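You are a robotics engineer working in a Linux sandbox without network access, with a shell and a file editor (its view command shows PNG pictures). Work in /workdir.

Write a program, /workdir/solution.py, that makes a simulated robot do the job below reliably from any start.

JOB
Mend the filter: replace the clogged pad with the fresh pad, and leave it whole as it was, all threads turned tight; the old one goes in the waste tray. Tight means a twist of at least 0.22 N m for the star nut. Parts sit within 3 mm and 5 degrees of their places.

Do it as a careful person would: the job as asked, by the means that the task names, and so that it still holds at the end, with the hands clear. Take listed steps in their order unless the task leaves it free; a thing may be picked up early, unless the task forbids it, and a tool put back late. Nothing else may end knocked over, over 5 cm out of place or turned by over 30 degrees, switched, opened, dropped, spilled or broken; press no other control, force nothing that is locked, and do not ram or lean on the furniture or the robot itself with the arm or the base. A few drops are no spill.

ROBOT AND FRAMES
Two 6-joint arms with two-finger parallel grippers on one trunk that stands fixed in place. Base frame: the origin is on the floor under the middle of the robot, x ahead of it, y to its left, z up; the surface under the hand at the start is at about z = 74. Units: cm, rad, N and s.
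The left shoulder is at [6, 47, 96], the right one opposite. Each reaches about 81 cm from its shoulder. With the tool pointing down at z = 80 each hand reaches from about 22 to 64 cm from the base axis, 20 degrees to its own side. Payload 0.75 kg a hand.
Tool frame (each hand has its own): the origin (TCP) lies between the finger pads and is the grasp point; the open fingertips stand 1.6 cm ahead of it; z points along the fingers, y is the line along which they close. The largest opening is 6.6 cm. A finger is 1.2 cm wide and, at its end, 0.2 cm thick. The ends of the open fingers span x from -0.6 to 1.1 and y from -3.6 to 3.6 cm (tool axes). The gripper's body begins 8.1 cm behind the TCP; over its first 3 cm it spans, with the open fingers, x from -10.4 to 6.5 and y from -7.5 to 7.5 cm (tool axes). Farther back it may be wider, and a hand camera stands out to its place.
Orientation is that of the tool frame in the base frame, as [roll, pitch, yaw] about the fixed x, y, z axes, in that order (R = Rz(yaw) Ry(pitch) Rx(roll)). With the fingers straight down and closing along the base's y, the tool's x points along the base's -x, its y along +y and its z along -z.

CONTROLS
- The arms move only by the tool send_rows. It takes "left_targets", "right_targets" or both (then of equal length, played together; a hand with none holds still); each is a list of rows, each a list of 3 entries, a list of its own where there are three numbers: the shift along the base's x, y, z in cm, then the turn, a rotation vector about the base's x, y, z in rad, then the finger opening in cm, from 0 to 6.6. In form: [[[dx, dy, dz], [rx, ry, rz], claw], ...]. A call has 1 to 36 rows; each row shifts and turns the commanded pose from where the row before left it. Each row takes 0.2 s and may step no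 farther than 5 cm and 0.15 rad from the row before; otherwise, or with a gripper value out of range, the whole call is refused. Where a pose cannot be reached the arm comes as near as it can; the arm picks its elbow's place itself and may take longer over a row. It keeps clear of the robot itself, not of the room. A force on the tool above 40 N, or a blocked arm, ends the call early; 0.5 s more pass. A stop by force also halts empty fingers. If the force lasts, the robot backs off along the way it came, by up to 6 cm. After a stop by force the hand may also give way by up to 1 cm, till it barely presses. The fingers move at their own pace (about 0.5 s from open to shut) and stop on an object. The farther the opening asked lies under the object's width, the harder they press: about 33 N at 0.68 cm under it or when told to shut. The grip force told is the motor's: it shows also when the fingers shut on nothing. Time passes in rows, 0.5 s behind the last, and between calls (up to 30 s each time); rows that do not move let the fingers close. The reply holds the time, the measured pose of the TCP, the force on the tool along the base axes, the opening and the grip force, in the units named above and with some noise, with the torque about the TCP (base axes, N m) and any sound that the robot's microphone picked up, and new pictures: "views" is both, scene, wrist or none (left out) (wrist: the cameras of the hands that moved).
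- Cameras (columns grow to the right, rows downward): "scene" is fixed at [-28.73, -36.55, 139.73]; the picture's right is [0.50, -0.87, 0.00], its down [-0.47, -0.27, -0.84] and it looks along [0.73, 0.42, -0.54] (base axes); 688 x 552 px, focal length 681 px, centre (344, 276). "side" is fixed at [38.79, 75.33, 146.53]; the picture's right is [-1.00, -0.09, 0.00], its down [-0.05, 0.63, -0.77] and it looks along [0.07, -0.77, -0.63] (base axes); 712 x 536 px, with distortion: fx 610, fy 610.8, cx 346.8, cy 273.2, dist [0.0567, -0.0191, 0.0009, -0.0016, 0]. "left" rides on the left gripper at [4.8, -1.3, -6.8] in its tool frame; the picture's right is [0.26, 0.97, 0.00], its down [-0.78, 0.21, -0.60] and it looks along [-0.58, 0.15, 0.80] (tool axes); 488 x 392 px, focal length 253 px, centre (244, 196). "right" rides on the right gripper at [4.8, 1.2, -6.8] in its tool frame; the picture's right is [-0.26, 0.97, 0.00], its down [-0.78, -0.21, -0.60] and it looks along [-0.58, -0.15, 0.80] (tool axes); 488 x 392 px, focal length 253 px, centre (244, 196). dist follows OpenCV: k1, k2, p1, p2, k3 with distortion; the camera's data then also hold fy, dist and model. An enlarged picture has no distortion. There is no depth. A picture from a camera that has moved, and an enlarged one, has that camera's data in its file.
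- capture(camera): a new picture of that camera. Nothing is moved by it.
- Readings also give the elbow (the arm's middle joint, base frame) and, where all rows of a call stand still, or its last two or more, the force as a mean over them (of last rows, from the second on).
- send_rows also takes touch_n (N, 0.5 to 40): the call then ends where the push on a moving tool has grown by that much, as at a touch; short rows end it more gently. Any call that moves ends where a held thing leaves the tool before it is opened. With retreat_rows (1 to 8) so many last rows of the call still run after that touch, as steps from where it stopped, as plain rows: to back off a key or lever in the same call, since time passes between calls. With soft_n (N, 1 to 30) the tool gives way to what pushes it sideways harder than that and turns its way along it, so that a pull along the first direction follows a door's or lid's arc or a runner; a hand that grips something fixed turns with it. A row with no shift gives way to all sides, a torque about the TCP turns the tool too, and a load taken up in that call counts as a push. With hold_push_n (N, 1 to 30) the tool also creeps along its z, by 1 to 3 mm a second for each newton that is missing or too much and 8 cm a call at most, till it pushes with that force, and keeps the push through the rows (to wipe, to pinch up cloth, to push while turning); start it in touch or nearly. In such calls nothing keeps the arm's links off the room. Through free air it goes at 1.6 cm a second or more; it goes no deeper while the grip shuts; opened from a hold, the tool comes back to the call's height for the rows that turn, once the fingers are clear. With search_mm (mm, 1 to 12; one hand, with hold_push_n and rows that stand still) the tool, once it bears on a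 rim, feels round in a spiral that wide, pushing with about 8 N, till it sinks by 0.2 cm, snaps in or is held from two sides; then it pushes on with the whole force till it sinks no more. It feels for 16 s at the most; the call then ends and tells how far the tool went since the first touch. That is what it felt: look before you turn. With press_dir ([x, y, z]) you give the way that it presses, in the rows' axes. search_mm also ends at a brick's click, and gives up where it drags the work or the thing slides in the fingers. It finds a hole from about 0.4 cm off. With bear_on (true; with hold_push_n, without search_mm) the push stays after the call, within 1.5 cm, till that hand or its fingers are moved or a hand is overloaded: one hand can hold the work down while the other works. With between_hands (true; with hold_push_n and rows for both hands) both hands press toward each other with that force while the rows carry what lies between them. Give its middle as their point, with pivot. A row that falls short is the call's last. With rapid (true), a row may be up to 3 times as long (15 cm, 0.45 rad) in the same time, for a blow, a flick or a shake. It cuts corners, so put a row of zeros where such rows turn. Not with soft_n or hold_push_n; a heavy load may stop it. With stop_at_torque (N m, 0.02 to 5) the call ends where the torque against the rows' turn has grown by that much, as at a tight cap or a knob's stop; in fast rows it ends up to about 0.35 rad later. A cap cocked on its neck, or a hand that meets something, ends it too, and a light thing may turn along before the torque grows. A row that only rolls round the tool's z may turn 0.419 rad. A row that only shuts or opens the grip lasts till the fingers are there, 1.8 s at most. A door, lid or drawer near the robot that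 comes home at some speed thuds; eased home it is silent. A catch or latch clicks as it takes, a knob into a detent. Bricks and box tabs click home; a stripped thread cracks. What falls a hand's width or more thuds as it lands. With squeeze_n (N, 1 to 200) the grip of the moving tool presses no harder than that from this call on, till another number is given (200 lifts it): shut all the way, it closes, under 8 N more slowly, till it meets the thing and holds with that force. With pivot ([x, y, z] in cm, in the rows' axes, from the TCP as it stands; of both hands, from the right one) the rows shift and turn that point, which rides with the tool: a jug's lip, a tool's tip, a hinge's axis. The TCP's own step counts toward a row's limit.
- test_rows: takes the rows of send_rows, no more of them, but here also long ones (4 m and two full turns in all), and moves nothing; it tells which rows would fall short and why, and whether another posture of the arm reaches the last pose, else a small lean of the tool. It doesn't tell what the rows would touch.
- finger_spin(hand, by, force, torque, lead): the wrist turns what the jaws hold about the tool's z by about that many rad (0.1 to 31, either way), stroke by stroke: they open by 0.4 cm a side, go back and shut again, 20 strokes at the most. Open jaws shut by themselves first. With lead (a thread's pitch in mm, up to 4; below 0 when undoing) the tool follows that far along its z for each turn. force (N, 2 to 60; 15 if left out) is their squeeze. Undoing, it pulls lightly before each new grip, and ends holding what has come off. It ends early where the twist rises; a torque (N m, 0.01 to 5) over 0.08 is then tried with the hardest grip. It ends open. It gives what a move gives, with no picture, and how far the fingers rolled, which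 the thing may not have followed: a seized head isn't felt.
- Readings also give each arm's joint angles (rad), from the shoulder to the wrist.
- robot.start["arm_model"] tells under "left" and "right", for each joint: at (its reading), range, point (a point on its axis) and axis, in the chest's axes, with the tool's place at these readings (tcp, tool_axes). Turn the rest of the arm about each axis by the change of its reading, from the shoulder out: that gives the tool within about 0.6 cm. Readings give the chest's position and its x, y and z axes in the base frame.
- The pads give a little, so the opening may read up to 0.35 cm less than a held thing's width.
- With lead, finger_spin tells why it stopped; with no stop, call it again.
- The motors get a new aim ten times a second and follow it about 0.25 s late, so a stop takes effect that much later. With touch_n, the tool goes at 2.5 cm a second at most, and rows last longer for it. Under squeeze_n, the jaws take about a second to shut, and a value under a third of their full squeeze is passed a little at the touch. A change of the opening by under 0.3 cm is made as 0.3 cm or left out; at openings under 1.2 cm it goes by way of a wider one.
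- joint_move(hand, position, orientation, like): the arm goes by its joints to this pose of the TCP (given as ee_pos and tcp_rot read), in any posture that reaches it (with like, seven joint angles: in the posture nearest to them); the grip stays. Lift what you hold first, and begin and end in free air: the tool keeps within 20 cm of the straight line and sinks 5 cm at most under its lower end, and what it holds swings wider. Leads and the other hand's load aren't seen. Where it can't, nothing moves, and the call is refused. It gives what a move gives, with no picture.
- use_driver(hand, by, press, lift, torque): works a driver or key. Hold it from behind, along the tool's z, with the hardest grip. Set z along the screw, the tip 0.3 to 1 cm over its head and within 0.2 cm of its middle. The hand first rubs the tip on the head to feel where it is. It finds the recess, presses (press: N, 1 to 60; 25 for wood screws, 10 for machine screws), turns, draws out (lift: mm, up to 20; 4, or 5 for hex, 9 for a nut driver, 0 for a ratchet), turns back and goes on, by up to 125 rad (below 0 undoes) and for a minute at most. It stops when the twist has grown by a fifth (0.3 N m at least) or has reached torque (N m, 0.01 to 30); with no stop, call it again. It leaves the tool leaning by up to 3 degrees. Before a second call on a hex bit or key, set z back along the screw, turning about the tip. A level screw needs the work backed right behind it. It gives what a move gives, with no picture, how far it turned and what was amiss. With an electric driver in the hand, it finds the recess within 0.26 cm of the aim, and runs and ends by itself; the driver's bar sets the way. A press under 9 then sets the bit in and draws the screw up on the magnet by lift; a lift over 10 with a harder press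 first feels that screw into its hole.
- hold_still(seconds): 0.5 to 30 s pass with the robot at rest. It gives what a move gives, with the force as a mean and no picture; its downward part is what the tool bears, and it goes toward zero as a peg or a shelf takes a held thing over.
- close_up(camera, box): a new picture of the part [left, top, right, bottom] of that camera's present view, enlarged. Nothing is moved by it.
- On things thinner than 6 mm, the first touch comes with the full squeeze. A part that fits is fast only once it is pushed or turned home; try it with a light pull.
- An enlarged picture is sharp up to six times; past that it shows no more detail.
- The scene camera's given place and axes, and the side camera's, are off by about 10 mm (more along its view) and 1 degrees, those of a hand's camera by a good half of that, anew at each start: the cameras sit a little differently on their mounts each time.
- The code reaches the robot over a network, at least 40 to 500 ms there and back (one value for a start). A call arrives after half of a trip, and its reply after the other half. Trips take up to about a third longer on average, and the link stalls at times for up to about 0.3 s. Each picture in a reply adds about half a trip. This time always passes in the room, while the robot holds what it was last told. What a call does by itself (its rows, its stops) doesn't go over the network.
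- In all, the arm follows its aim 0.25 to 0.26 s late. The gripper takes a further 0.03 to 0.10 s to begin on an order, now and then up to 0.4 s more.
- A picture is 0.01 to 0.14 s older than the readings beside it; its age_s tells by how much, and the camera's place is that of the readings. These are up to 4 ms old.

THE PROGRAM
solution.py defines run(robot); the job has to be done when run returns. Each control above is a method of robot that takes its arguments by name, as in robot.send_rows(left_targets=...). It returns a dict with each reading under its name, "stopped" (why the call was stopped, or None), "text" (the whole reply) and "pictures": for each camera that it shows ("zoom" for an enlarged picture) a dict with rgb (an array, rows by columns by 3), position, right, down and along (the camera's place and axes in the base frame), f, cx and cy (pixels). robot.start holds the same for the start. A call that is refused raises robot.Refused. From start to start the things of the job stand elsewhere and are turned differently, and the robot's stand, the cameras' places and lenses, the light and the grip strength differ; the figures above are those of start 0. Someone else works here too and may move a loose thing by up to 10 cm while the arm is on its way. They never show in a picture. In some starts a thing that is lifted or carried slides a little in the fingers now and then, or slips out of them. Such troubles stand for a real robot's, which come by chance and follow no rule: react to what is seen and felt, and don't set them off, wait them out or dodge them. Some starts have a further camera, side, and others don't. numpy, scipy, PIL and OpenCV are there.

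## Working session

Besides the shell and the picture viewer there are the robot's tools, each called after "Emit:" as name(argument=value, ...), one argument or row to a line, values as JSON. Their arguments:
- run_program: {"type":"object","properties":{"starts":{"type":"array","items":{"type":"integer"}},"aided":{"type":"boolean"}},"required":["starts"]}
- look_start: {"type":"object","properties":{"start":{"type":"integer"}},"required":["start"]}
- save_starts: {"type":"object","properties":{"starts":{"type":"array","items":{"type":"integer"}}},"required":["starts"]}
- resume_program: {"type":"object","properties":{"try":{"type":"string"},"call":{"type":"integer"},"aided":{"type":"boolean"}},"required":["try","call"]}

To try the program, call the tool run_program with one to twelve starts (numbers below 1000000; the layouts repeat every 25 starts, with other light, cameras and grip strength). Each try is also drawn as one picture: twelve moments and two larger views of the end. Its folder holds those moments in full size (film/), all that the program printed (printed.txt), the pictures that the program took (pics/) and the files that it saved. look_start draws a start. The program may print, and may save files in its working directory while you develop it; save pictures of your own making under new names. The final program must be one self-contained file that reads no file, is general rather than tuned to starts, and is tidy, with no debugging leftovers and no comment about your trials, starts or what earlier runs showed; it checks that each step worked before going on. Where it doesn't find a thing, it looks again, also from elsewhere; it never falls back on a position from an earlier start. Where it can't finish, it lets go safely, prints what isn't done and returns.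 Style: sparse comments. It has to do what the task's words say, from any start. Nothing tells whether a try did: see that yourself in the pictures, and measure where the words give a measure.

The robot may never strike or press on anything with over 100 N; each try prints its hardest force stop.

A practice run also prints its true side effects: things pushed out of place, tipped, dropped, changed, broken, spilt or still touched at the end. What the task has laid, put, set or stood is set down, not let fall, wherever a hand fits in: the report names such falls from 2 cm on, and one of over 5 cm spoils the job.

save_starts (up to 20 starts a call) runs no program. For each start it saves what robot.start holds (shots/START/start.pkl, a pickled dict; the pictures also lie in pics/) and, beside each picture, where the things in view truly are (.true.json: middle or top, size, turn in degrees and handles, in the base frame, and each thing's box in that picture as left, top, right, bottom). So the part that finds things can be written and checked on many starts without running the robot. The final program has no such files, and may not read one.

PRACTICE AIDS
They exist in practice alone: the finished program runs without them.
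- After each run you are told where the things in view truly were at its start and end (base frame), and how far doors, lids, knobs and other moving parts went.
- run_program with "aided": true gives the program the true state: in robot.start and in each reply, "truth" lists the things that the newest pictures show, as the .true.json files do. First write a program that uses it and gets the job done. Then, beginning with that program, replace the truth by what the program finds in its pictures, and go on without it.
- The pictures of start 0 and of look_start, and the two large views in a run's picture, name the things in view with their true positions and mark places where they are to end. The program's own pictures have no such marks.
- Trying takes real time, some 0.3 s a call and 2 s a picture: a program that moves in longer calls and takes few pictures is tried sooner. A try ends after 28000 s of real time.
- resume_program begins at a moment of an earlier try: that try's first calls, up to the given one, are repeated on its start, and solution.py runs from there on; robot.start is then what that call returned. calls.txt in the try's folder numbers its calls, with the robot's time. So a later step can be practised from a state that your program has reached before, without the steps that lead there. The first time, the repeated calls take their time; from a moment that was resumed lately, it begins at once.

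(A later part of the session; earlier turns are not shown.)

Emit:
run_program(
  starts=[110,111,113,114,117,120,122,123,101,109],
  aided=true,
)

```text
start 110: the program ran to its end; ended at 1270 s after 903 calls; force stops 0; side effects: none; picture: runs/035_start110/film.png
truly, at the start (base frame, cm): filter foot middle [45.2, 2.1, 79.7], turned -107.0 degrees; fresh pad middle [39.1, -22.6, 74.4], turned 155.0 degrees; collector plate middle [45.2, 2.1, 79.1], turned -107.0 degrees; feed plate middle [45.2, 2.1, 80.5], turned -107.0 degrees; coarse pad middle [45.2, 2.1, 81.6], turned -107.0 degrees; head plate middle [45.2, 2.1, 83.9], turned -107.0 degrees; star nut middle [46.6, 6.7, 84.6], turned -107.0 degrees; star nut middle [43.8, -2.5, 84.6], turned -107.0 degrees; clogged pad middle [45.2, 2.1, 77.9], turned -107.0 degrees; scrap top [57.0, -25.0, 74.4], turned -90.0 degrees; waste tray middle [57.0, -25.0, 75.4], turned -90.0 degrees
truly, at the end (base frame, cm): filter foot middle [42.5, 5.1, 79.7], turned -104.0 degrees; fresh pad middle [42.4, 5.0, 77.9], turned -105.0 degrees; collector plate middle [42.5, 5.0, 79.1], turned -105.0 degrees; feed plate middle [42.4, 5.1, 80.5], turned -105.0 degrees; coarse pad middle [42.4, 5.0, 81.6], turned -105.0 degrees; head plate middle [42.4, 5.0, 83.9], turned -104.0 degrees; star nut middle [43.7, 9.7, 84.6], turned 2.0 degrees; star nut middle [41.3, 0.4, 84.6], turned 166.0 degrees; clogged pad middle [57.2, -25.1, 74.8], turned -90.0 degrees; scrap top [57.1, -25.0, 74.4], turned -90.0 degrees; waste tray middle [57.1, -25.0, 75.4], turned -90.0 degrees
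The filter has the fresh pad and tight nuts;

start 111: the program ran to its end; ended at 1236 s after 742 calls; force stops 0; side effects: none; picture: runs/035_start111/film.png
truly, at the start (base frame, cm): filter foot middle [45.3, 11.2, 79.7], turned -101.0 degrees; fresh pad middle [45.1, -33.4, 74.4], turned -36.0 degrees; collector plate middle [45.3, 11.2, 79.1], turned -101.0 degrees; feed plate middle [45.3, 11.2, 80.5], turned -101.0 degrees; coarse pad middle [45.3, 11.2, 81.6], turned -101.0 degrees; head plate middle [45.3, 11.2, 83.9], turned -101.0 degrees; star nut middle [46.2, 15.9, 84.6], turned -101.0 degrees; star nut middle [44.4, 6.5, 84.6], turned -101.0 degrees; clogged pad middle [45.3, 11.2, 77.9], turned -101.0 degrees; scrap top [51.7, -16.2, 74.4], turned 94.0 degrees; waste tray middle [51.7, -16.2, 75.4], turned 94.0 degrees
truly, at the end (base frame, cm): filter foot middle [45.2, 11.2, 79.7], turned -101.0 degrees; fresh pad middle [45.3, 11.1, 77.9], turned 79.0 degrees; collector plate middle [45.1, 11.1, 79.1], turned -101.0 degrees; feed plate middle [45.1, 11.2, 80.5], turned -101.0 degrees; coarse pad middle [45.1, 11.2, 81.6], turned -101.0 degrees; head plate middle [45.2, 11.3, 83.9], turned -101.0 degrees; star nut middle [46.1, 15.9, 84.6], turned -35.0 degrees; star nut middle [44.3, 6.5, 84.6], turned 142.0 degrees; clogged pad middle [51.7, -16.2, 74.8], turned -86.0 degrees; scrap top [51.7, -16.2, 74.4], turned 94.0 degrees; waste tray middle [51.7, -16.2, 75.4], turned 94.0 degrees
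The filter has the fresh pad and tight nuts;

start 113: the program ran to its end; ended at 920 s after 461 calls; force stops 0; side effects: none; picture: runs/035_start113/film.png
truly, at the start (base frame, cm): filter foot middle [46.3, 3.4, 79.7], turned -111.0 degrees; fresh pad middle [28.4, -8.5, 74.4], turned 124.0 degrees; collector plate middle [46.3, 3.4, 79.1], turned -111.0 degrees; feed plate middle [46.3, 3.4, 80.5], turned -111.0 degrees; coarse pad middle [46.3, 3.4, 81.6], turned -111.0 degrees; head plate middle [46.3, 3.4, 83.9], turned -111.0 degrees; star nut middle [48.0, 7.8, 84.6], turned -111.0 degrees; star nut middle [44.6, -1.1, 84.6], turned -111.0 degrees; clogged pad middle [46.3, 3.4, 77.9], turned -111.0 degrees; scrap top [54.8, -17.2, 74.4], turned 10.0 degrees; waste tray middle [54.8, -17.2, 75.4], turned 10.0 degrees
truly, at the end (base frame, cm): filter foot middle [43.4, 6.2, 79.7], turned -110.0 degrees; fresh pad middle [28.4, -8.5, 74.4], turned 124.0 degrees; collector plate middle [43.4, 6.2, 79.1], turned -110.0 degrees; feed plate middle [43.4, 6.2, 80.5], turned -110.0 degrees; coarse pad middle [43.4, 6.2, 81.6], turned -110.0 degrees; head plate middle [39.7, 28.0, 75.8], turned 179.0 degrees; star nut middle [67.0, 19.6, 75.4], turned -72.0 degrees; star nut middle [35.3, 17.9, 75.1], turned -30.0 degrees; clogged pad middle [43.4, 6.2, 77.9], turned -110.0 degrees; scrap top [54.8, -17.2, 74.4], turned 10.0 degrees
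d. | head plate is not where it should be. | Trying again: something lies in the way of th | Trying again: something lies in the way of th | Trying again: something lies in the way of th | Trying again: something lies in the way of th | Giving up: something lies in the way of the h | Not done: the clogged pad is not in the waste

start 114: the program ran to its end; ended at 1216 s after 841 calls; force stops 0; side effects: none; picture: runs/035_start114/film.png
truly, at the start (base frame, cm): filter foot middle [37.6, -0.8, 79.7], turned -97.0 degrees; fresh pad middle [54.5, -9.3, 74.4], turned -101.0 degrees; collector plate middle [37.6, -0.8, 79.1], turned -97.0 degrees; feed plate middle [37.6, -0.8, 80.5], turned -97.0 degrees; coarse pad middle [37.6, -0.8, 81.6], turned -97.0 degrees; head plate middle [37.6, -0.8, 83.9], turned -97.0 degrees; star nut middle [38.1, 4.0, 84.6], turned -97.0 degrees; star nut middle [37.0, -5.5, 84.6], turned -97.0 degrees; clogged pad middle [37.6, -0.8, 77.9], turned -97.0 degrees; scrap top [52.0, -30.0, 74.4], turned -90.0 degrees; waste tray middle [52.0, -30.0, 75.4], turned -90.0 degrees
truly, at the end (base frame, cm): filter foot middle [35.6, 2.0, 79.7], turned -96.0 degrees; fresh pad middle [35.6, 2.0, 77.9], turned -96.0 degrees; collector plate middle [35.6, 1.8, 79.1], turned -96.0 degrees; feed plate middle [35.5, 2.0, 80.5], turned -96.0 degrees; coarse pad middle [35.6, 2.0, 81.6], turned -96.0 degrees; head plate middle [35.7, 1.9, 83.9], turned -96.0 degrees; star nut middle [36.1, 6.7, 84.6], turned -62.0 degrees; star nut middle [35.1, -2.8, 84.6], turned -159.0 degrees; clogged pad middle [52.1, -30.0, 74.8], turned -90.0 degrees; scrap top [52.0, -30.0, 74.4], turned -90.0 degrees; waste tray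 middle [52.0, -30.0, 75.4], turned -90.0 degrees
The filter has the fresh pad and tight nuts;

start 117: the program ran to its end; ended at 1635 s after 948 calls; force stops 0; side effects: none; picture: runs/035_start117/film.png
truly, at the start (base frame, cm): filter foot middle [46.4, 5.7, 79.7], turned -107.0 degrees; fresh pad middle [27.1, -20.0, 74.4], turned 137.0 degrees; collector plate middle [46.4, 5.7, 79.1], turned -107.0 degrees; feed plate middle [46.4, 5.7, 80.5], turned -107.0 degrees; coarse pad middle [46.4, 5.7, 81.6], turned -107.0 degrees; head plate middle [46.4, 5.7, 83.9], turned -107.0 degrees; star nut middle [47.8, 10.3, 84.6], turned -107.0 degrees; star nut middle [45.0, 1.1, 84.6], turned -107.0 degrees; clogged pad middle [46.4, 5.7, 77.9], turned -107.0 degrees; scrap top [52.0, -30.0, 74.4], turned -90.0 degrees; waste tray middle [52.0, -30.0, 75.4], turned -90.0 degrees
truly, at the end (base frame, cm): filter foot middle [43.8, 7.9, 79.7], turned -102.0 degrees; fresh pad middle [43.8, 8.0, 77.9], turned 78.0 degrees; collector plate middle [43.8, 8.0, 79.1], turned -102.0 degrees; feed plate middle [43.7, 7.9, 80.5], turned -102.0 degrees; coarse pad middle [43.8, 7.8, 81.6], turned -102.0 degrees; head plate middle [43.8, 8.0, 83.9], turned -103.0 degrees; star nut middle [44.9, 12.6, 84.6], turned 125.0 degrees; star nut middle [42.8, 3.2, 84.6], turned -111.0 degrees; clogged pad middle [52.4, -29.7, 74.8], turned -90.0 degrees; scrap top [52.0, -30.0, 74.4], turned -90.0 degrees; waste tray middle [52.0, -30.0, 75.4], turned -90.0 degrees
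feed plate slip. | coarse pad is not where it should be. | The filter has the fresh pad and tight nuts;

start 120: the program ran to its end; ended at 1437 s after 915 calls; force stops 0; side effects: none; picture: runs/035_start120/film.png
truly, at the start (base frame, cm): filter foot middle [41.5, 10.4, 79.7], turned -23.0 degrees; fresh pad middle [33.9, -13.1, 74.4], turned 167.0 degrees; collector plate middle [41.5, 10.4, 79.1], turned -23.0 degrees; feed plate middle [41.5, 10.4, 80.5], turned -23.0 degrees; coarse pad middle [41.5, 10.4, 81.6], turned -23.0 degrees; head plate middle [41.5, 10.4, 83.9], turned -23.0 degrees; star nut middle [37.1, 12.3, 84.6], turned -23.0 degrees; star nut middle [45.9, 8.5, 84.6], turned -23.0 degrees; clogged pad middle [41.5, 10.4, 77.9], turned -23.0 degrees; scrap top [55.5, -17.2, 74.4], turned 144.0 degrees; waste tray middle [55.5, -17.2, 75.4], turned 144.0 degrees
truly, at the end (base frame, cm): filter foot middle [41.3, 11.5, 79.7], turned -19.0 degrees; fresh pad middle [41.2, 11.5, 77.9], turned -18.0 degrees; collector plate middle [41.3, 11.6, 79.1], turned -19.0 degrees; feed plate middle [41.2, 11.5, 80.5], turned -19.0 degrees; coarse pad middle [41.3, 11.5, 81.6], turned -19.0 degrees; head plate middle [41.2, 11.5, 83.9], turned -18.0 degrees; star nut middle [36.7, 13.0, 84.6], turned -150.0 degrees; star nut middle [45.8, 10.0, 84.6], turned -177.0 degrees; clogged pad middle [55.5, -17.1, 74.8], turned 144.0 degrees; scrap top [55.5, -17.2, 74.4], turned 144.0 degrees; waste tray middle [55.5, -17.2, 75.4], turned 144.0 degrees
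The filter has the fresh pad and tight nuts;

start 122: the program ran to its end; ended at 1579 s after 808 calls; force stops 0; side effects: none; picture: runs/035_start122/film.png
truly, at the start (base frame, cm): filter foot middle [46.3, 15.2, 79.7], turned -58.0 degrees; fresh pad middle [35.3, -19.0, 74.4], turned -156.0 degrees; collector plate middle [46.3, 15.2, 79.1], turned -58.0 degrees; feed plate middle [46.3, 15.2, 80.5], turned -58.0 degrees; coarse pad middle [46.3, 15.2, 81.6], turned -58.0 degrees; head plate middle [46.3, 15.2, 83.9], turned -58.0 degrees; star nut middle [43.8, 19.3, 84.6], turned -58.0 degrees; star nut middle [48.8, 11.1, 84.6], turned -58.0 degrees; clogged pad middle [46.3, 15.2, 77.9], turned -58.0 degrees; scrap top [52.0, -20.0, 74.4], turned -90.0 degrees; waste tray middle [52.0, -20.0, 75.4], turned -90.0 degrees
truly, at the end (base frame, cm): filter foot middle [46.2, 15.2, 79.7], turned -59.0 degrees; fresh pad middle [46.0, 15.3, 77.9], turned -59.0 degrees; collector plate middle [46.1, 15.2, 79.1], turned -59.0 degrees; feed plate middle [46.1, 15.2, 80.5], turned -59.0 degrees; coarse pad middle [46.2, 15.2, 81.6], turned -59.0 degrees; head plate middle [46.1, 15.3, 83.9], turned -59.0 degrees; star nut middle [43.7, 19.3, 84.6], turned -56.0 degrees; star nut middle [48.7, 11.1, 84.6], turned -68.0 degrees; clogged pad middle [51.6, -20.1, 74.8], turned -90.0 degrees; scrap top [51.6, -20.0, 74.4], turned -90.0 degrees; waste tray middle [51.6, -20.0, 75.4], turned -90.0 degrees
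collector plate is not where it should be. | The filter has the fresh pad and tight nuts;

start 123: the program ran to its end; ended at 1159 s after 851 calls; force stops 0; side effects: none; picture: runs/035_start123/film.png
truly, at the start (base frame, cm): filter foot middle [45.9, 26.0, 79.7], turned -24.0 degrees; fresh pad middle [41.6, 4.0, 74.4], turned -99.0 degrees; collector plate middle [45.9, 26.0, 79.1], turned -24.0 degrees; feed plate middle [45.9, 26.0, 80.5], turned -24.0 degrees; coarse pad middle [45.9, 26.0, 81.6], turned -24.0 degrees; head plate middle [45.9, 26.0, 83.9], turned -24.0 degrees; star nut middle [41.5, 28.0, 84.6], turned -24.0 degrees; star nut middle [50.3, 24.1, 84.6], turned -24.0 degrees; clogged pad middle [45.9, 26.0, 77.9], turned -24.0 degrees; scrap top [36.5, -12.7, 74.4], turned -179.0 degrees; waste tray middle [36.5, -12.7, 75.4], turned -179.0 degrees
truly, at the end (base frame, cm): filter foot middle [45.8, 26.2, 79.7], turned -23.0 degrees; fresh pad middle [45.8, 26.1, 77.9], turned -23.0 degrees; collector plate middle [45.8, 26.2, 79.1], turned -24.0 degrees; feed plate middle [45.7, 26.2, 80.5], turned -24.0 degrees; coarse pad middle [45.8, 26.2, 81.6], turned -24.0 degrees; head plate middle [45.8, 26.1, 83.9], turned -23.0 degrees; star nut middle [41.4, 28.1, 84.6], turned 111.0 degrees; star nut middle [50.2, 24.3, 84.6], turned 104.0 degrees; clogged pad middle [37.0, -12.4, 74.8], turned -179.0 degrees; scrap top [36.5, -12.7, 74.4], turned -179.0 degrees; waste tray middle [36.5, -12.7, 75.4], turned -179.0 degrees
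feed plate slip. | fingers did not close on the star nut. | The filter has the fresh pad and tight nuts;

start 101: the program ran to its end; ended at 1078 s after 722 calls; force stops 0; side effects: none; picture: runs/035_start101/film.png
truly, at the start (base frame, cm): filter foot middle [47.8, 15.2, 79.7], turned -138.0 degrees; fresh pad middle [47.3, -3.9, 74.4], turned -5.0 degrees; collector plate middle [47.8, 15.2, 79.1], turned -138.0 degrees; feed plate middle [47.8, 15.2, 80.5], turned -138.0 degrees; coarse pad middle [47.8, 15.2, 81.6], turned -138.0 degrees; head plate middle [47.8, 15.2, 83.9], turned -138.0 degrees; star nut middle [51.4, 18.3, 84.6], turned -138.0 degrees; star nut middle [44.2, 12.0, 84.6], turned -138.0 degrees; clogged pad middle [47.8, 15.2, 77.9], turned -138.0 degrees; scrap top [36.4, -15.8, 74.4], turned -1.0 degrees; waste tray middle [36.4, -15.8, 75.4], turned -1.0 degrees
truly, at the end (base frame, cm): filter foot middle [47.5, 15.5, 79.7], turned -138.0 degrees; fresh pad middle [47.6, 15.4, 77.9], turned 42.0 degrees; collector plate middle [47.5, 15.4, 79.1], turned -137.0 degrees; feed plate middle [47.4, 15.5, 80.5], turned -137.0 degrees; coarse pad middle [47.6, 15.4, 81.6], turned -138.0 degrees; head plate middle [47.4, 15.5, 83.9], turned -138.0 degrees; star nut middle [51.1, 18.8, 84.6], turned 135.0 degrees; star nut middle [44.0, 12.3, 84.6], turned -10.0 degrees; clogged pad middle [36.7, -16.0, 74.8], turned -1.0 degrees; scrap top [36.4, -16.1, 74.4], turned 0.0 degrees; waste tray middle [36.4, -16.1, 75.4], turned 0.0 degrees
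The filter has the fresh pad and tight nuts;

start 109: the program ran to its end; ended at 1242 s after 767 calls; force stops 0; side effects: none; picture: runs/035_start109/film.png
truly, at the start (base frame, cm): filter foot middle [36.6, 5.8, 79.7], turned -148.0 degrees; fresh pad middle [23.3, -21.5, 74.4], turned -113.0 degrees; collector plate middle [36.6, 5.8, 79.1], turned -148.0 degrees; feed plate middle [36.6, 5.8, 80.5], turned -148.0 degrees; coarse pad middle [36.6, 5.8, 81.6], turned -148.0 degrees; head plate middle [36.6, 5.8, 83.9], turned -148.0 degrees; star nut middle [40.6, 8.3, 84.6], turned -148.0 degrees; star nut middle [32.5, 3.2, 84.6], turned -148.0 degrees; clogged pad middle [36.6, 5.8, 77.9], turned -148.0 degrees; scrap top [52.0, -20.0, 74.4], turned -90.0 degrees; waste tray middle [52.0, -20.0, 75.4], turned -90.0 degrees
truly, at the end (base frame, cm): filter foot middle [36.5, 5.8, 79.7], turned -148.0 degrees; fresh pad middle [36.5, 5.8, 77.9], turned -148.0 degrees; collector plate middle [36.5, 5.8, 79.1], turned -148.0 degrees; feed plate middle [36.6, 5.7, 80.5], turned -148.0 degrees; coarse pad middle [36.5, 5.7, 81.6], turned -148.0 degrees; head plate middle [36.5, 5.8, 83.9], turned -148.0 degrees; star nut middle [40.6, 8.3, 84.6], turned -89.0 degrees; star nut middle [32.5, 3.3, 84.6], turned -141.0 degrees; clogged pad middle [52.0, -20.2, 74.8], turned 90.0 degrees; scrap top [52.1, -20.0, 74.4], turned -90.0 degrees; waste tray middle [52.1, -20.0, 75.4], turned -90.0 degrees
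The filter has the fresh pad and tight nuts;
```

```bash
cd /workdir && cat runs/035_start113/trace.txt | cut -c1-170 | grep -v "^      " | awk 'NR>20' | head -220
```

```text
  fit#17 c23 spot fresh pad q0.92 s63 v1.00 [ 1.8 -2.3  2.7] [ 0.22 -0.36 -0.41] 
  fit#18 c23 spot fresh pad q0.92 s63 v1.00 [  1.4  -2.8 -13.2] [ 0.02  0.04 -0.42] 
  fit#19 c23 spot fresh pad q0.42 s7 v0.64 [ 0.7 -0.1  2. ] [ 0.12 -0.25 -0.33] 
calibrate c23 right fresh pad
  fit#20 c25 calibrate fresh pad q0.90 s62 v1.00 [ 0.1 -0.2 -0.2] [-0.2  -0.06 -0.07] 
  fit#21 c27 calibrate fresh pad q0.93 s60 v1.00 [-0.1 -0.6  0.5] [-0.21  0.35  0.06] 
  fit#22 c29 calibrate fresh pad q0.91 s57 v1.00 [ 0.2 -0.   0.2] [0.04 0.08 0.12] 
  fit#23 c31 calibrate fresh pad q0.89 s71 v0.96 [ 0.1 -0.4  0. ] [-0.01 -0.09 -0.08] 
  fit#24 c33 calibrate fresh pad q0.90 s73 v0.97 [-0.5 -0.1  0. ] [ 0.06  0.04 -0.05] 
  fit#25 c35 calibrate fresh pad q0.87 s66 v0.96 [-0.2 -0.   0.2] [ 0.05  0.03 -0.05] 
   cal [-0.    0.14  0.31 -3.5  -1.4   1.86] [ 0.01 -0.01 -0.    0.31  0.45 -0.56] [0.27 0.47 0.41 0.44 0.48 0.7 ] 2
find c35 waste tray
  fit#26 c39 spot waste tray q0.74 s46 v0.99 [ 0.1  0.7 -2.8] [ 0.39 -0.14 -0.1 ] 
  fit#27 c39 spot waste tray q0.74 s46 v0.99 [ 0.1  0.7 -2.8] [ 0.39 -0.14 -0.1 ] 
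  fit#28 c39 spot waste tray q0.74 s46 v0.99 [0.1 0.7 1.1] [ 0.03  0.02 -0.1 ] 
  fit#29 c39 spot waste tray q0.51 s20 v0.99 [-0.1  0.   5.2] [-0.78 -0.28 -0.09] 
  fit#30 c39 spot waste tray q0.25 s-5 v0.93 [-0.1  0.3 -1.9] [ 0.08 -0.38 -0.1 ] 
  fit#31 c39 spot waste tray q0.29 s-1 v0.92 [ 0.1 -0.2 -1.9] [-0.13 -0.25 -0.02] 
  fit#32 c39 spot waste tray q0.28 s-2 v1.00 [ 0.1  0.1 -2. ] [-0.48  0.66 -0.08] 
  fit#33 c39 spot waste tray q0.24 s-6 v0.92 [0.1 0.3 0.4] [ 0.34 -0.08 -0.03] 
bring_near c39
  fit#34 c42 spot filter q0.77 s70 v0.98 [ 0.1  0.  -0. ] [-0.03  0.02 -0.06] 
  fit#35 c44 sight filter q0.78 s41 v0.63 [-0.5 -0.2 -0.1] [0.13 0.05 0.02] 
unscrew c54 star nut
  fit#36 c56 spot filter q0.81 s71 v0.99 [0.2 0.1 0.9] [-0.05 -0.22 -0.02] 
  fit#37 c58 sight star nut q0.57 s10 v1.00 [ 0.1 -0.   0.9] [-0.04 -0.03 -0.02] 
  fit#38 c58 sight star nut q0.87 s21 v1.00 [0.  0.1 8.1] [-0.06 -0.02  0.02] 
  fit#39 c58 sight star nut q0.85 s21 v1.00 [-0.   0.  -9.2] [-0.03 -0.05  0.01] 
  fit#40 c61 sight star nut q0.86 s25 v1.00 [0.  0.  1.6] [-0.04 -0.03  0.05] 
  fit#41 c61 sight star nut q0.64 s15 v1.00 [-0.  -0.  -4.5] [-0.1  -0.12 -0.1 ] 
  fit#42 c61 sight star nut q0.61 s12 v0.98 [0.  0.  2.5] [-0.02 -0.15 -0.09] 
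  fit#43 c68 sight star nut q0.89 s25 v1.00 [-0.  0.  2.] [ 0.1  -0.05  0.03] 
  fit#44 c68 sight star nut q0.57 s12 v0.98 [ 0.  -0.   0.3] [ 0.1  -0.11 -0.01] 
  fit#45 c68 sight star nut q0.57 s12 v1.00 [0.  0.1 2.3] [ 0.1  -0.    0.04] 
  fit#46 c75 sight star nut q0.88 s25 v1.00 [-0.   0.  -1.4] [0.18 0.02 0.02] 
  fit#47 c75 sight star nut q0.54 s10 v1.00 [-0.1  0.  -0.6] [ 0.21 -0.09 -0.04] 
  fit#48 c75 sight star nut q0.60 s13 v1.00 [-0.1  0.1  5.2] [0.12 0.03 0.08] 
  fit#49 c83 sight star nut q0.86 s24 v1.00 [ 0.  -0.  -0.1] [-0.02  0.2   0.01] 
  fit#50 c83 sight star nut q0.49 s8 v1.00 [-0.1 -0.   0.5] [ 0.08  0.19 -0.02] 
  fit#51 c83 sight star nut q0.64 s15 v1.00 [-0. -0.  9.] [-0.04  0.2  -0.02] 
  fit#52 c91 sight star nut q0.87 s24 v1.00 [0.  0.  0.2] [-0.11  0.1   0.01] 
  fit#53 c91 sight star nut q0.55 s11 v1.00 [-0.  -0.1 -1.2] [-0.04  0.17 -0.04] 
  fit#54 c91 sight star nut q0.63 s14 v1.00 [ 0.  -0.   8.9] [-0.17  0.14 -0.09] 
  fit#55 c99 sight star nut q0.83 s22 v1.00 [ 0.  -0.   0.7] [-0.15 -0.    0.04] 
  fit#56 c99 sight star nut q0.59 s12 v1.00 [  0.    0.  -11.4] [-0.17  0.09 -0.  ] 
  fit#57 c99 sight star nut q0.57 s12 v1.00 [-0.  -0.   8.9] [-0.21 -0.06 -0.04] 
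  fit#58 c108 sight star nut q0.78 s20 v1.00 [ 0.  -0.  -5.1] [-0.16 -0.04 -0.  ] 
  fit#59 c108 sight star nut q0.45 s7 v1.00 [ 0.  -0.1 -0.9] [-0.22  0.03 -0.05] 
  fit#60 c108 sight star nut q0.72 s18 v0.98 [ 0.  -0.  11.5] [-0.14 -0.11 -0.01] 
  fit#61 c115 sight star nut q0.78 s21 v1.00 [ 0.  -0.  -2.9] [ 0.05 -0.15  0.  ] 
  fit#62 c115 sight star nut q0.51 s9 v1.00 [ 0.1 -0.  -4.6] [-0.05 -0.19 -0.06] 
  fit#63 c115 sight star nut q0.50 s9 v1.00 [0.1 0.  7.2] [ 0.08 -0.16 -0.04] 
   pull 7 0.859436692696235 0.6727082117522798
lift c119 left
  fit#64 c121 sight_load star nut q0.75 s17 v0.89 [ 0.3 -0.   0.8] [ 0.12  0.02 -0.07] 
  fit#65 c121 sight_load star nut q0.63 s11 v0.82 [-0.4 -0.  -3.5] [ 0.06 -0.15 -0.24] 
  fit#66 c121 sight_load star nut q0.65 s12 v0.83 [-0.3  0.3  3.2] [ 0.11 -0.09 -0.24] 
put c121 left [34. 18. 74.]
  fit#67 c124 sight_load star nut q0.78 s17 v0.88 [ 0.1  0.1 -0.6] [-0.01  0.03  0.04] 
  fit#68 c124 sight_load star nut q0.56 s9 v0.82 [-0.4 -0.1 -1.5] [-0.02 -0.08 -0.08] 
  fit#69 c124 sight_load star nut q0.60 s10 v0.84 [-0.5  0.3  2.2] [ 0.   -0.13 -0.15] 
unscrew c128 star nut
  fit#70 c130 spot filter q0.80 s72 v0.94 [ 0.3  0.1 -0.8] [ 0.02 -0.07 -0.  ] 
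  fit#71 c132 sight star nut q0.53 s9 v1.00 [ 0.  -0.   1.5] [-0.02  0.07 -0.04] 
  fit#72 c132 sight star nut q0.79 s19 v1.00 [-0.  -0.   7.5] [0.   0.11 0.05] 
  fit#73 c132 sight star nut q0.80 s19 v1.00 [ 0.  -0.  -8.7] [-0.07  0.09  0.04] 
  fit#74 c136 sight star nut q0.76 s19 v0.96 [-0.   0.  -1.9] [0.02 0.02 0.07] 
  fit#75 c136 sight star nut q0.57 s11 v0.98 [-0.   0.1 -6.7] [ 0.04 -0.03  0.03] 
  fit#76 c136 sight star nut q0.63 s14 v0.96 [0.  0.  2.7] [0.05 0.02 0.02] 
  fit#77 c144 sight star nut q0.82 s21 v0.96 [-0.   0.   0.2] [0.11 0.09 0.01] 
  fit#78 c144 sight star nut q0.60 s13 v0.98 [-0.1  0.  -0.6] [0.14 0.01 0.01] 
  fit#79 c144 sight star nut q0.52 s9 v0.96 [-0.   0.  -1.2] [0.05 0.12 0.04] 
  fit#80 c152 sight star nut q0.84 s23 v1.00 [-0.  -0.   2.7] [ 0.04  0.14 -0.01] 
  fit#81 c152 sight star nut q0.58 s12 v1.00 [-0.   0.   1.9] [ 0.07  0.13 -0.01] 
  fit#82 c152 sight star nut q0.57 s11 v1.00 [-0.1 -0.   2. ] [-0.01  0.11  0.03] 
  fit#83 c159 sight star nut q0.82 s23 v1.00 [ 0.  -0.  -1.3] [-0.11  0.13  0.01] 
  fit#84 c159 sight star nut q0.51 s9 v1.00 [-0.  -0.1  0. ] [-0.05  0.21 -0.05] 
  fit#85 c159 sight star nut q0.61 s13 v1.00 [-0.1 -0.1  3.4] [-0.07  0.05  0.11] 
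  fit#86 c166 sight star nut q0.84 s22 v0.98 [ 0. -0. -3.] [-0.12 -0.02  0.03] 
  fit#87 c166 sight star nut q0.55 s11 v1.00 [ 0.1 -0.1  0.5] [-0.13  0.07 -0.  ] 
  fit#88 c166 sight star nut q0.68 s16 v1.00 [0. 0. 7.] [-0.15 -0.03 -0.01] 
  fit#89 c173 sight star nut q0.83 s22 v0.96 [ 0.  -0.  -0.7] [-0.1  -0.15 -0.02] 
  fit#90 c173 sight star nut q0.53 s10 v1.00 [ 0.1 -0.  -0.8] [-0.17 -0.07 -0.02] 
  fit#91 c173 sight star nut q0.66 s16 v1.00 [0.  0.  7.7] [-0.09 -0.2  -0.06] 
  fit#92 c182 sight star nut q0.79 s21 v1.00 [0.  0.  2.7] [ 0.01 -0.16 -0.05] 
  fit#93 c182 sight star nut q0.66 s15 v1.00 [  0.1   0.  -10.4] [-0.08 -0.14 -0.04] 
  fit#94 c182 sight star nut q0.52 s9 v1.00 [0.1 0.  3.6] [ 0.11 -0.21 -0.13] 
  fit#95 c189 sight star nut q0.77 s20 v1.00 [ 0.   0.  -4.6] [ 0.19 -0.03  0.04] 
  fit#96 c189 sight star nut q0.50 s9 v1.00 [ 0.   0.  -6.1] [ 0.19 -0.13  0.  ] 
  fit#97 c189 sight star nut q0.68 s16 v0.98 [0.  0.1 9.7] [0.22 0.02 0.  ] 
   pull 7 0.859436692696235 0.463735255597868
lift c195 left
  fit#98 c197 sight_load star nut q0.76 s16 v0.80 [ 0.1  0.3 -0.2] [ 0.01  0.14 -0.06] 
  fit#99 c197 sight_load star nut q0.60 s11 v0.84 [-0.6 -0.  -2.9] [ 0.13  0.01 -0.21] 
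  fit#100 c197 sight_load star nut q0.62 s11 v0.81 [-0.3  0.1  7.2] [ 0.02  0.1  -0.12] 
put c197 left [50. 22. 74.]
  fit#101 c199 sight_load star nut q0.79 s17 v0.82 [ 0.1  0.2 -0.8] [ 0.   -0.01 -0.02] 
  fit#102 c199 sight_load star nut q0.60 s10 v0.80 [-0.5 -0.4 -1.9] [ 0.1  -0.12 -0.17] 
  fit#103 c199 sight_load star nut q0.56 s9 v0.82 [ 0.1 -0.2  1.2] [ 0.09 -0.01 -0.11] 
pick c203 left head plate [38. 28. 74.]
  fit#104 c205 spot filter q0.80 s77 v0.97 [0.2 0.2 1.5] [-0.18 -0.19  0.03] 
  fit#105 c208 sight head plate q0.69 s41 v0.99 [-0.3  0.1  0.2] [0.09 0.12 0.01] 
lift c212 left
  fit#106 c214 sight_load head plate q0.73 s40 v0.88 [-0.5  0.2  0.3] [-0.03  0.04  0.05] 
put c214 left [38. 28. 74.]
Trying again: the head plate slipped out of the fingers.
recover c215
   !! c215 stopped in row 12 (left hand): the held thing left the tool; the commanded pose is now the measured one []
find c222 head plate
  fit#107 c224 spot filter q0.64 s53 v0.97 [ 0.4 -0.   0. ] [-0.03  0.04 -0.09] 
survey c224 left head plate [40.5 17.2 74. ]
  fit#108 c230 survey head plate q0.54 s43 v1.00 [11.8 -1.5 -1.4] [-0.8  -0.33 -0.76]  [45.3 28.  75.9] tilt 42
  fit#109 c230 survey head plate q0.53 s42 v1.00 [11.8 -1.5 -1.4] [0.2  0.66 0.53]  [45.3 28.  75.9] tilt 42
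survey c230 left head plate [45.3 28.  75.9] 
  fit#110 c236 survey head plate q0.58 s71 v1.00 [12.3 -1.6 -1.3] [-0.19  0.22  0.44]  [45.6 27.8 76. ] tilt 42
  fit#111 c236 survey head plate q0.57 s67 v1.00 [13.1  0.4  1.8] [-0.45  0.02 -2.09]  [45.6 27.8 76.1] tilt 43
  fit#112 c236 survey head plate q0.58 s70 v1.00 [12.4  0.8  1.9] [-0.21 -1.28 -0.85]  [45.6 27.8 76. ] tilt 42
   survey#2 -> True [45.3 28.2 76.5] tilt 42  {'([46.8, 28.1, 75.6], 138)'}
   survey#2 -> True [45.3 28.2 76.5] tilt 42  {'([46.8, 28.1, 75.6], 138)'}
pick c236 left head plate [40. 30. 74.]
  fit#113 c238 spot head plate q0.70 s33 v1.00 [-0.2 -0.2  0. ] [ 0.   -0.02 -0.08] 
Trying again: the left arm was stopped.
recover c239
   !! c239 None ['left hand out of reach, approached as far as the arm can: row 26 (row 26: joint 6 at its end (1 is at the shoulder); short by 0.3 cm and 0.087 rad)']
pick c244 left head plate [40. 30. 74.]
  fit#114 c246 spot head plate q0.70 s33 v1.00 [-0.1 -0.1  0.1] [ 0.01  0.01 -0.  ] 
Trying again: the left arm was stopped.
recover c247
   !! c247 None ['left hand out of reach, approached as far as the arm can: row 26 (row 26: joint 6 at its end (1 is at the shoulder); short by 0.3 cm and 0.087 rad)']
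pick c252 left head plate [38. 28. 74.]
  fit#115 c254 spot head plate q0.70 s33 v1.00 [-0.   0.1 -0.1] [-0.01 -0.03 -0.01] 
  fit#116 c257 sight head plate q0.65 s23 v0.65 [ 0.  -0.  -0.3] [-0.28  0.42 -0.04] 
lift c263 left
  fit#117 c265 sight_load head plate q0.53 s14 v0.55 [-0.  -0.  -0.6] [ 0.01  0.24 -0.27] 
  fit#118 c265 sight_load head plate q0.56 s16 v0.57 [-3.4 -1.9  0.1] [-0.04  0.21 -0.33] 
  fit#119 c265 sight_load head plate q0.15 s-13 v0.87 [-4.8 -5.8  1.9] [0.01 0.27 0.37] 
  fit#120 c265 sight_load head plate q0.19 s-11 v0.91 [-6.1 -0.6  2.7] [0.51 0.34 0.7 ] 
  fit#121 c265 sight_load head plate q0.32 s2 v0.67 [-3.1 -7.  -1. ] [0.52 0.09 0.19] 
  fit#122 c265 sight_load head plate q0.29 s-1 v0.70 [-2.1 -6.8 -1. ] [0.18 0.05 0.71] 
  fit#123 c265 sight_load head plate q0.35 s4 v0.56 [-6.5 -7.2 -1.2] [-1.9   0.17  0.13] 
  fit#124 c265 sight_load head plate q0.29 s-1 v0.69 [-1.5 -6.6 -0.9] [-2.16  0.09  0.01] 
  fit#125 c265 sight_load head plate q0.32 s2 v0.62 [-3.1 -1.6  0.2] [0.38 0.2  0.58] 
  fit#126 c265 sight_load head plate q0.37 s5 v0.62 [-1.6 -0.8 -0.4] [ 1.76 -0.02  1.13] 
  fit#127 c265 sight_load head plate q0.56 s16 v0.57 [-3.4 -1.9  0.1] [-0.04  0.21 -0.33] 
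  fit#128 c265 sight_load head plate q0.56 s16 v0.57 [-3.4 -1.8  0.1] [-0.42  0.2   0.59] 
  fit#129 c265 sight_load head plate q0.38 s5 v0.55 [-0.8 -8.2 -0.5] [-2.2   0.17 -0.42] 
  fit#130 c265 sight_load head plate q0.35 s2 v0.42 [-2.4  1.3 -1.3] [ 0.43  0.14 -0.41] 
  fit#131 c265 sight_load head plate q0.43 s8 v0.57 [-0.9 14.1 -0.3] [ 1.4   0.18 -0.35] 
  fit#132 c265 sight_load head plate q0.55 s16 v0.58 [-3.3 23.   1.1] [ 0.55  0.21 -0.22] 
  fit#133 c265 sight_load head plate q0.35 s3 v0.55 [ 1.   2.6 -1.6] [-0.26  0.06  0.09] 
  fit#134 c265 sight_load head plate q0.35 s3 v0.56 [ 0.5  8.  -1.2] [-1.    0.13  0.26] 
  fit#135 c265 sight_load head plate q0.43 s5 v0.29 [ 1.3  6.5 -1.3] [-1.16 -0.09  0.37] 
  fit#136 c265 sight_load head plate q0.21 s-3 v0.33 [ 1.8 -3.5 -2. ] [-0.23  0.01 -0.09] 
put c265 left [38. 28. 74.]
  fit#137 c267 sight_load head plate q0.61 s19 v0.55 [0.  1.1 0.7] [-0.02  0.06 -0.13] 
  fit#138 c267 sight_load head plate q0.62 s19 v0.55 [-0.   1.2  0.7] [-0.02  0.06 -0.13] 
pick c274 left head plate [38. 28. 74.]
  fit#139 c276 spot head plate q0.34 s3 v1.00 [-0.2  0.4  0.1] [-0.37 -0.15  0.01] 
  fit#140 c276 spot head plate q0.34 s3 v1.00 [-0.2  0.4  0.1] [-0.37 -0.15  0.01] 
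  fit#141 c276 spot head plate q0.35 s3 v1.00 [-0.1 -0.2 -3.5] [-0.06 -0.26 -0.08] 
  fit#142 c276 spot head plate q0.38 s1 v0.32 [-0.1  0.  -0.2] [-0.    0.2   0.03] 
  fit#143 c276 spot head plate q0.38 s1 v0.32 [ 0.   0.1 -0.5] [-0.04  0.09  0.02] 
  fit#144 c276 spot head plate q0.27 s-1 v0.30 [ 0.  -0.  -0.4] [ 0.12  0.16 -0.01] 
  fit#145 c276 spot head plate q0.41 s1 v0.27 [0.  0.1 0.4] [-0.24  0.26  0.09] 
  fit#146 c276 spot head plate q0.24 s-1 v0.25 [-0.  -0.2 -0.3] [-0.19 -0.05  0.06] 
Trying again: the head plate is not where it should be.
recover c276
   !! c276 None ['every row is in reach']
find c281 head plate
survey c281 left head plate [38.1 28.  74. ]
  fit#147 c287 survey head plate q0.60 s70 v1.00 [0.3 2.3 0.3] [-0.04  0.3  -0.31]  [37.8 28.1 76.3] tilt 22
  fit#148 c287 survey head plate q0.59 s67 v1.00 [0.5 2.9 0.3] [-2.15  0.8  -1.69]  [37.8 28.1 76.3] tilt 21
  fit#149 c287 survey head plate q0.60 s70 v1.00 [-0.8 -9.7 -3.5] [ 0.   -0.72  1.7 ]  [37.8 28.1 76.3] tilt 22
  fit#150 c287 survey head plate q0.56 s61 v1.00 [-1.4  2.5  0.3] [-0.13  1.03 -1.63]  [37.8 28.1 76.3] tilt 22
  fit#151 c287 survey head plate q0.60 s70 v1.00 [-2.  -9.7 -7.3] [-0.06  0.01  0.25]  [37.8 28.1 76.3] tilt 22
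  fit#152 c287 survey head plate q0.60 s70 v1.00 [ 1.4 -9.6  4.2] [0.51 0.57 1.7 ]  [37.8 28.1 76.3] tilt 22
  fit#153 c287 survey head plate q0.60 s70 v1.00 [0.2 2.3 0.3] [-0.9  -1.2  -1.67]  [37.8 28.1 76.3] tilt 22
  fit#154 c287 survey head plate q0.60 s70 v1.00 [-2.1 -9.7 -7.3] [ 0.13  0.51 -1.21]  [37.8 28.1 76.3] tilt 22
   survey#3 -> True [38.1 28.1 76.9] tilt 22  {'([38.8, 28.5, 75.8], 159)'}
pick c287 left head plate [38. 28. 74.]
  fit#155 c289 spot head plate q0.69 s28 v1.00 [-0.5  0.3  0.2] [-0.03 -0.06 -0.03] 
  fit#156 c292 sight head plate q0.67 s37 v0.98 [ 0.1  0.3 -0.1] [-0.08  0.05  0.05] 
lift c297 left
  fit#157 c299 sight_load head plate q0.56 s27 v0.92 [ 0.4 -0.1  0.3] [-0.05  0.03  0.04] 
  fit#158 c299 sight_load head plate q0.56 s26 v0.92 [ 0.5 -0.2  0.3] [-0.05  0.03  0.04] 
put c299 left [38. 28. 74.]
  fit#159 c301 sight_load head plate q0.69 s40 v0.92 [-0.2  0.2 -0.1] [-0.01 -0.02 -0.04] 
Trying again: something lies in the way of the head plate.
recover c302
   !! c302 None []
put c305 left [38. 28. 74.]
find c314 head plate
survey c314 left head plate [38.1 28.  74. ]
  fit#160 c320 survey head plate q0.65 s81 v1.00 [ 0.2 20.6 -3.9] [0.19 0.54 0.81]  [37.8 27.8 76.3] tilt 21
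  fit#161 c320 survey head plate q0.65 s81 v1.00 [ 0.1 20.6 -3.9] [-1.56 -0.21  0.81]  [37.8 27.8 76.3] tilt 21
   survey#4 -> True [37.5 27.8 77. ] tilt 21  {'([39.0, 28.2, 75.8], 159)'}
pick c322 left head plate [38. 28. 74.]
  fit#162 c324 spot head plate q0.82 s36 v1.00 [-0.1 -0.2  0.1] [ 0.05 -0.02 -0.09] 
  fit#163 c329 sight head plate q0.73 s43 v1.00 [0.6 0.4 0.1] [-0.25 -0.18 -0.07] 
lift c334 left
  fit#164 c336 sight_load head plate q0.73 s42 v0.91 [0.1 0.2 0.6] [-0.13 -0.06 -0.04] 
put c336 left [38. 28. 74.]
  fit#165 c338 sight_load head plate q0.65 s33 v0.91 [-0.1 -0.3  0.1] [ 0.01 -0.    0.02] 
Trying again: something lies in the way of the head plate.
recover c339
   !! c339 None []
put c342 left [38. 28. 74.]
find c351 head plate
survey c351 left head plate [38. 28. 74.]
  fit#166 c357 survey head plate q0.65 s80 v1.00 [ 0.8 20.6 -7.8] [0.13 0.2  0.81]  [37.8 27.9 76.3] tilt 21
  fit#167 c357 survey head plate q0.64 s78 v1.00 [-2.2 20.4  8. ] [-0.64 -0.23  0.81]  [37.8 27.9 76.3] tilt 21
   survey#5 -> True [37.5 27.9 77. ] tilt 21  {'([39.0, 28.3, 75.8], 159)'}
pick c359 left head plate [38. 28. 74.]
  fit#168 c361 spot head plate q0.82 s36 v1.00 [ 0.  -0.2  0.2] [ 0.02 -0.03 -0.11] 
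  fit#169 c366 sight head plate q0.74 s44 v1.00 [0.6 0.4 0.1] [-0.21 -0.19 -0.03] 
lift c370 left
  fit#170 c372 sight_load head plate q0.72 s40 v0.90 [ 0.3 -0.2 -0.1] [-0.11 -0.03 -0.05] 
put c372 left [38. 28. 74.]
  fit#171 c374 sight_load head plate q0.67 s35 v0.90 [ 0.1 -0.4  0.1] [0.01 0.01 0.04] 
Trying again: something lies in the way of the head plate.
```

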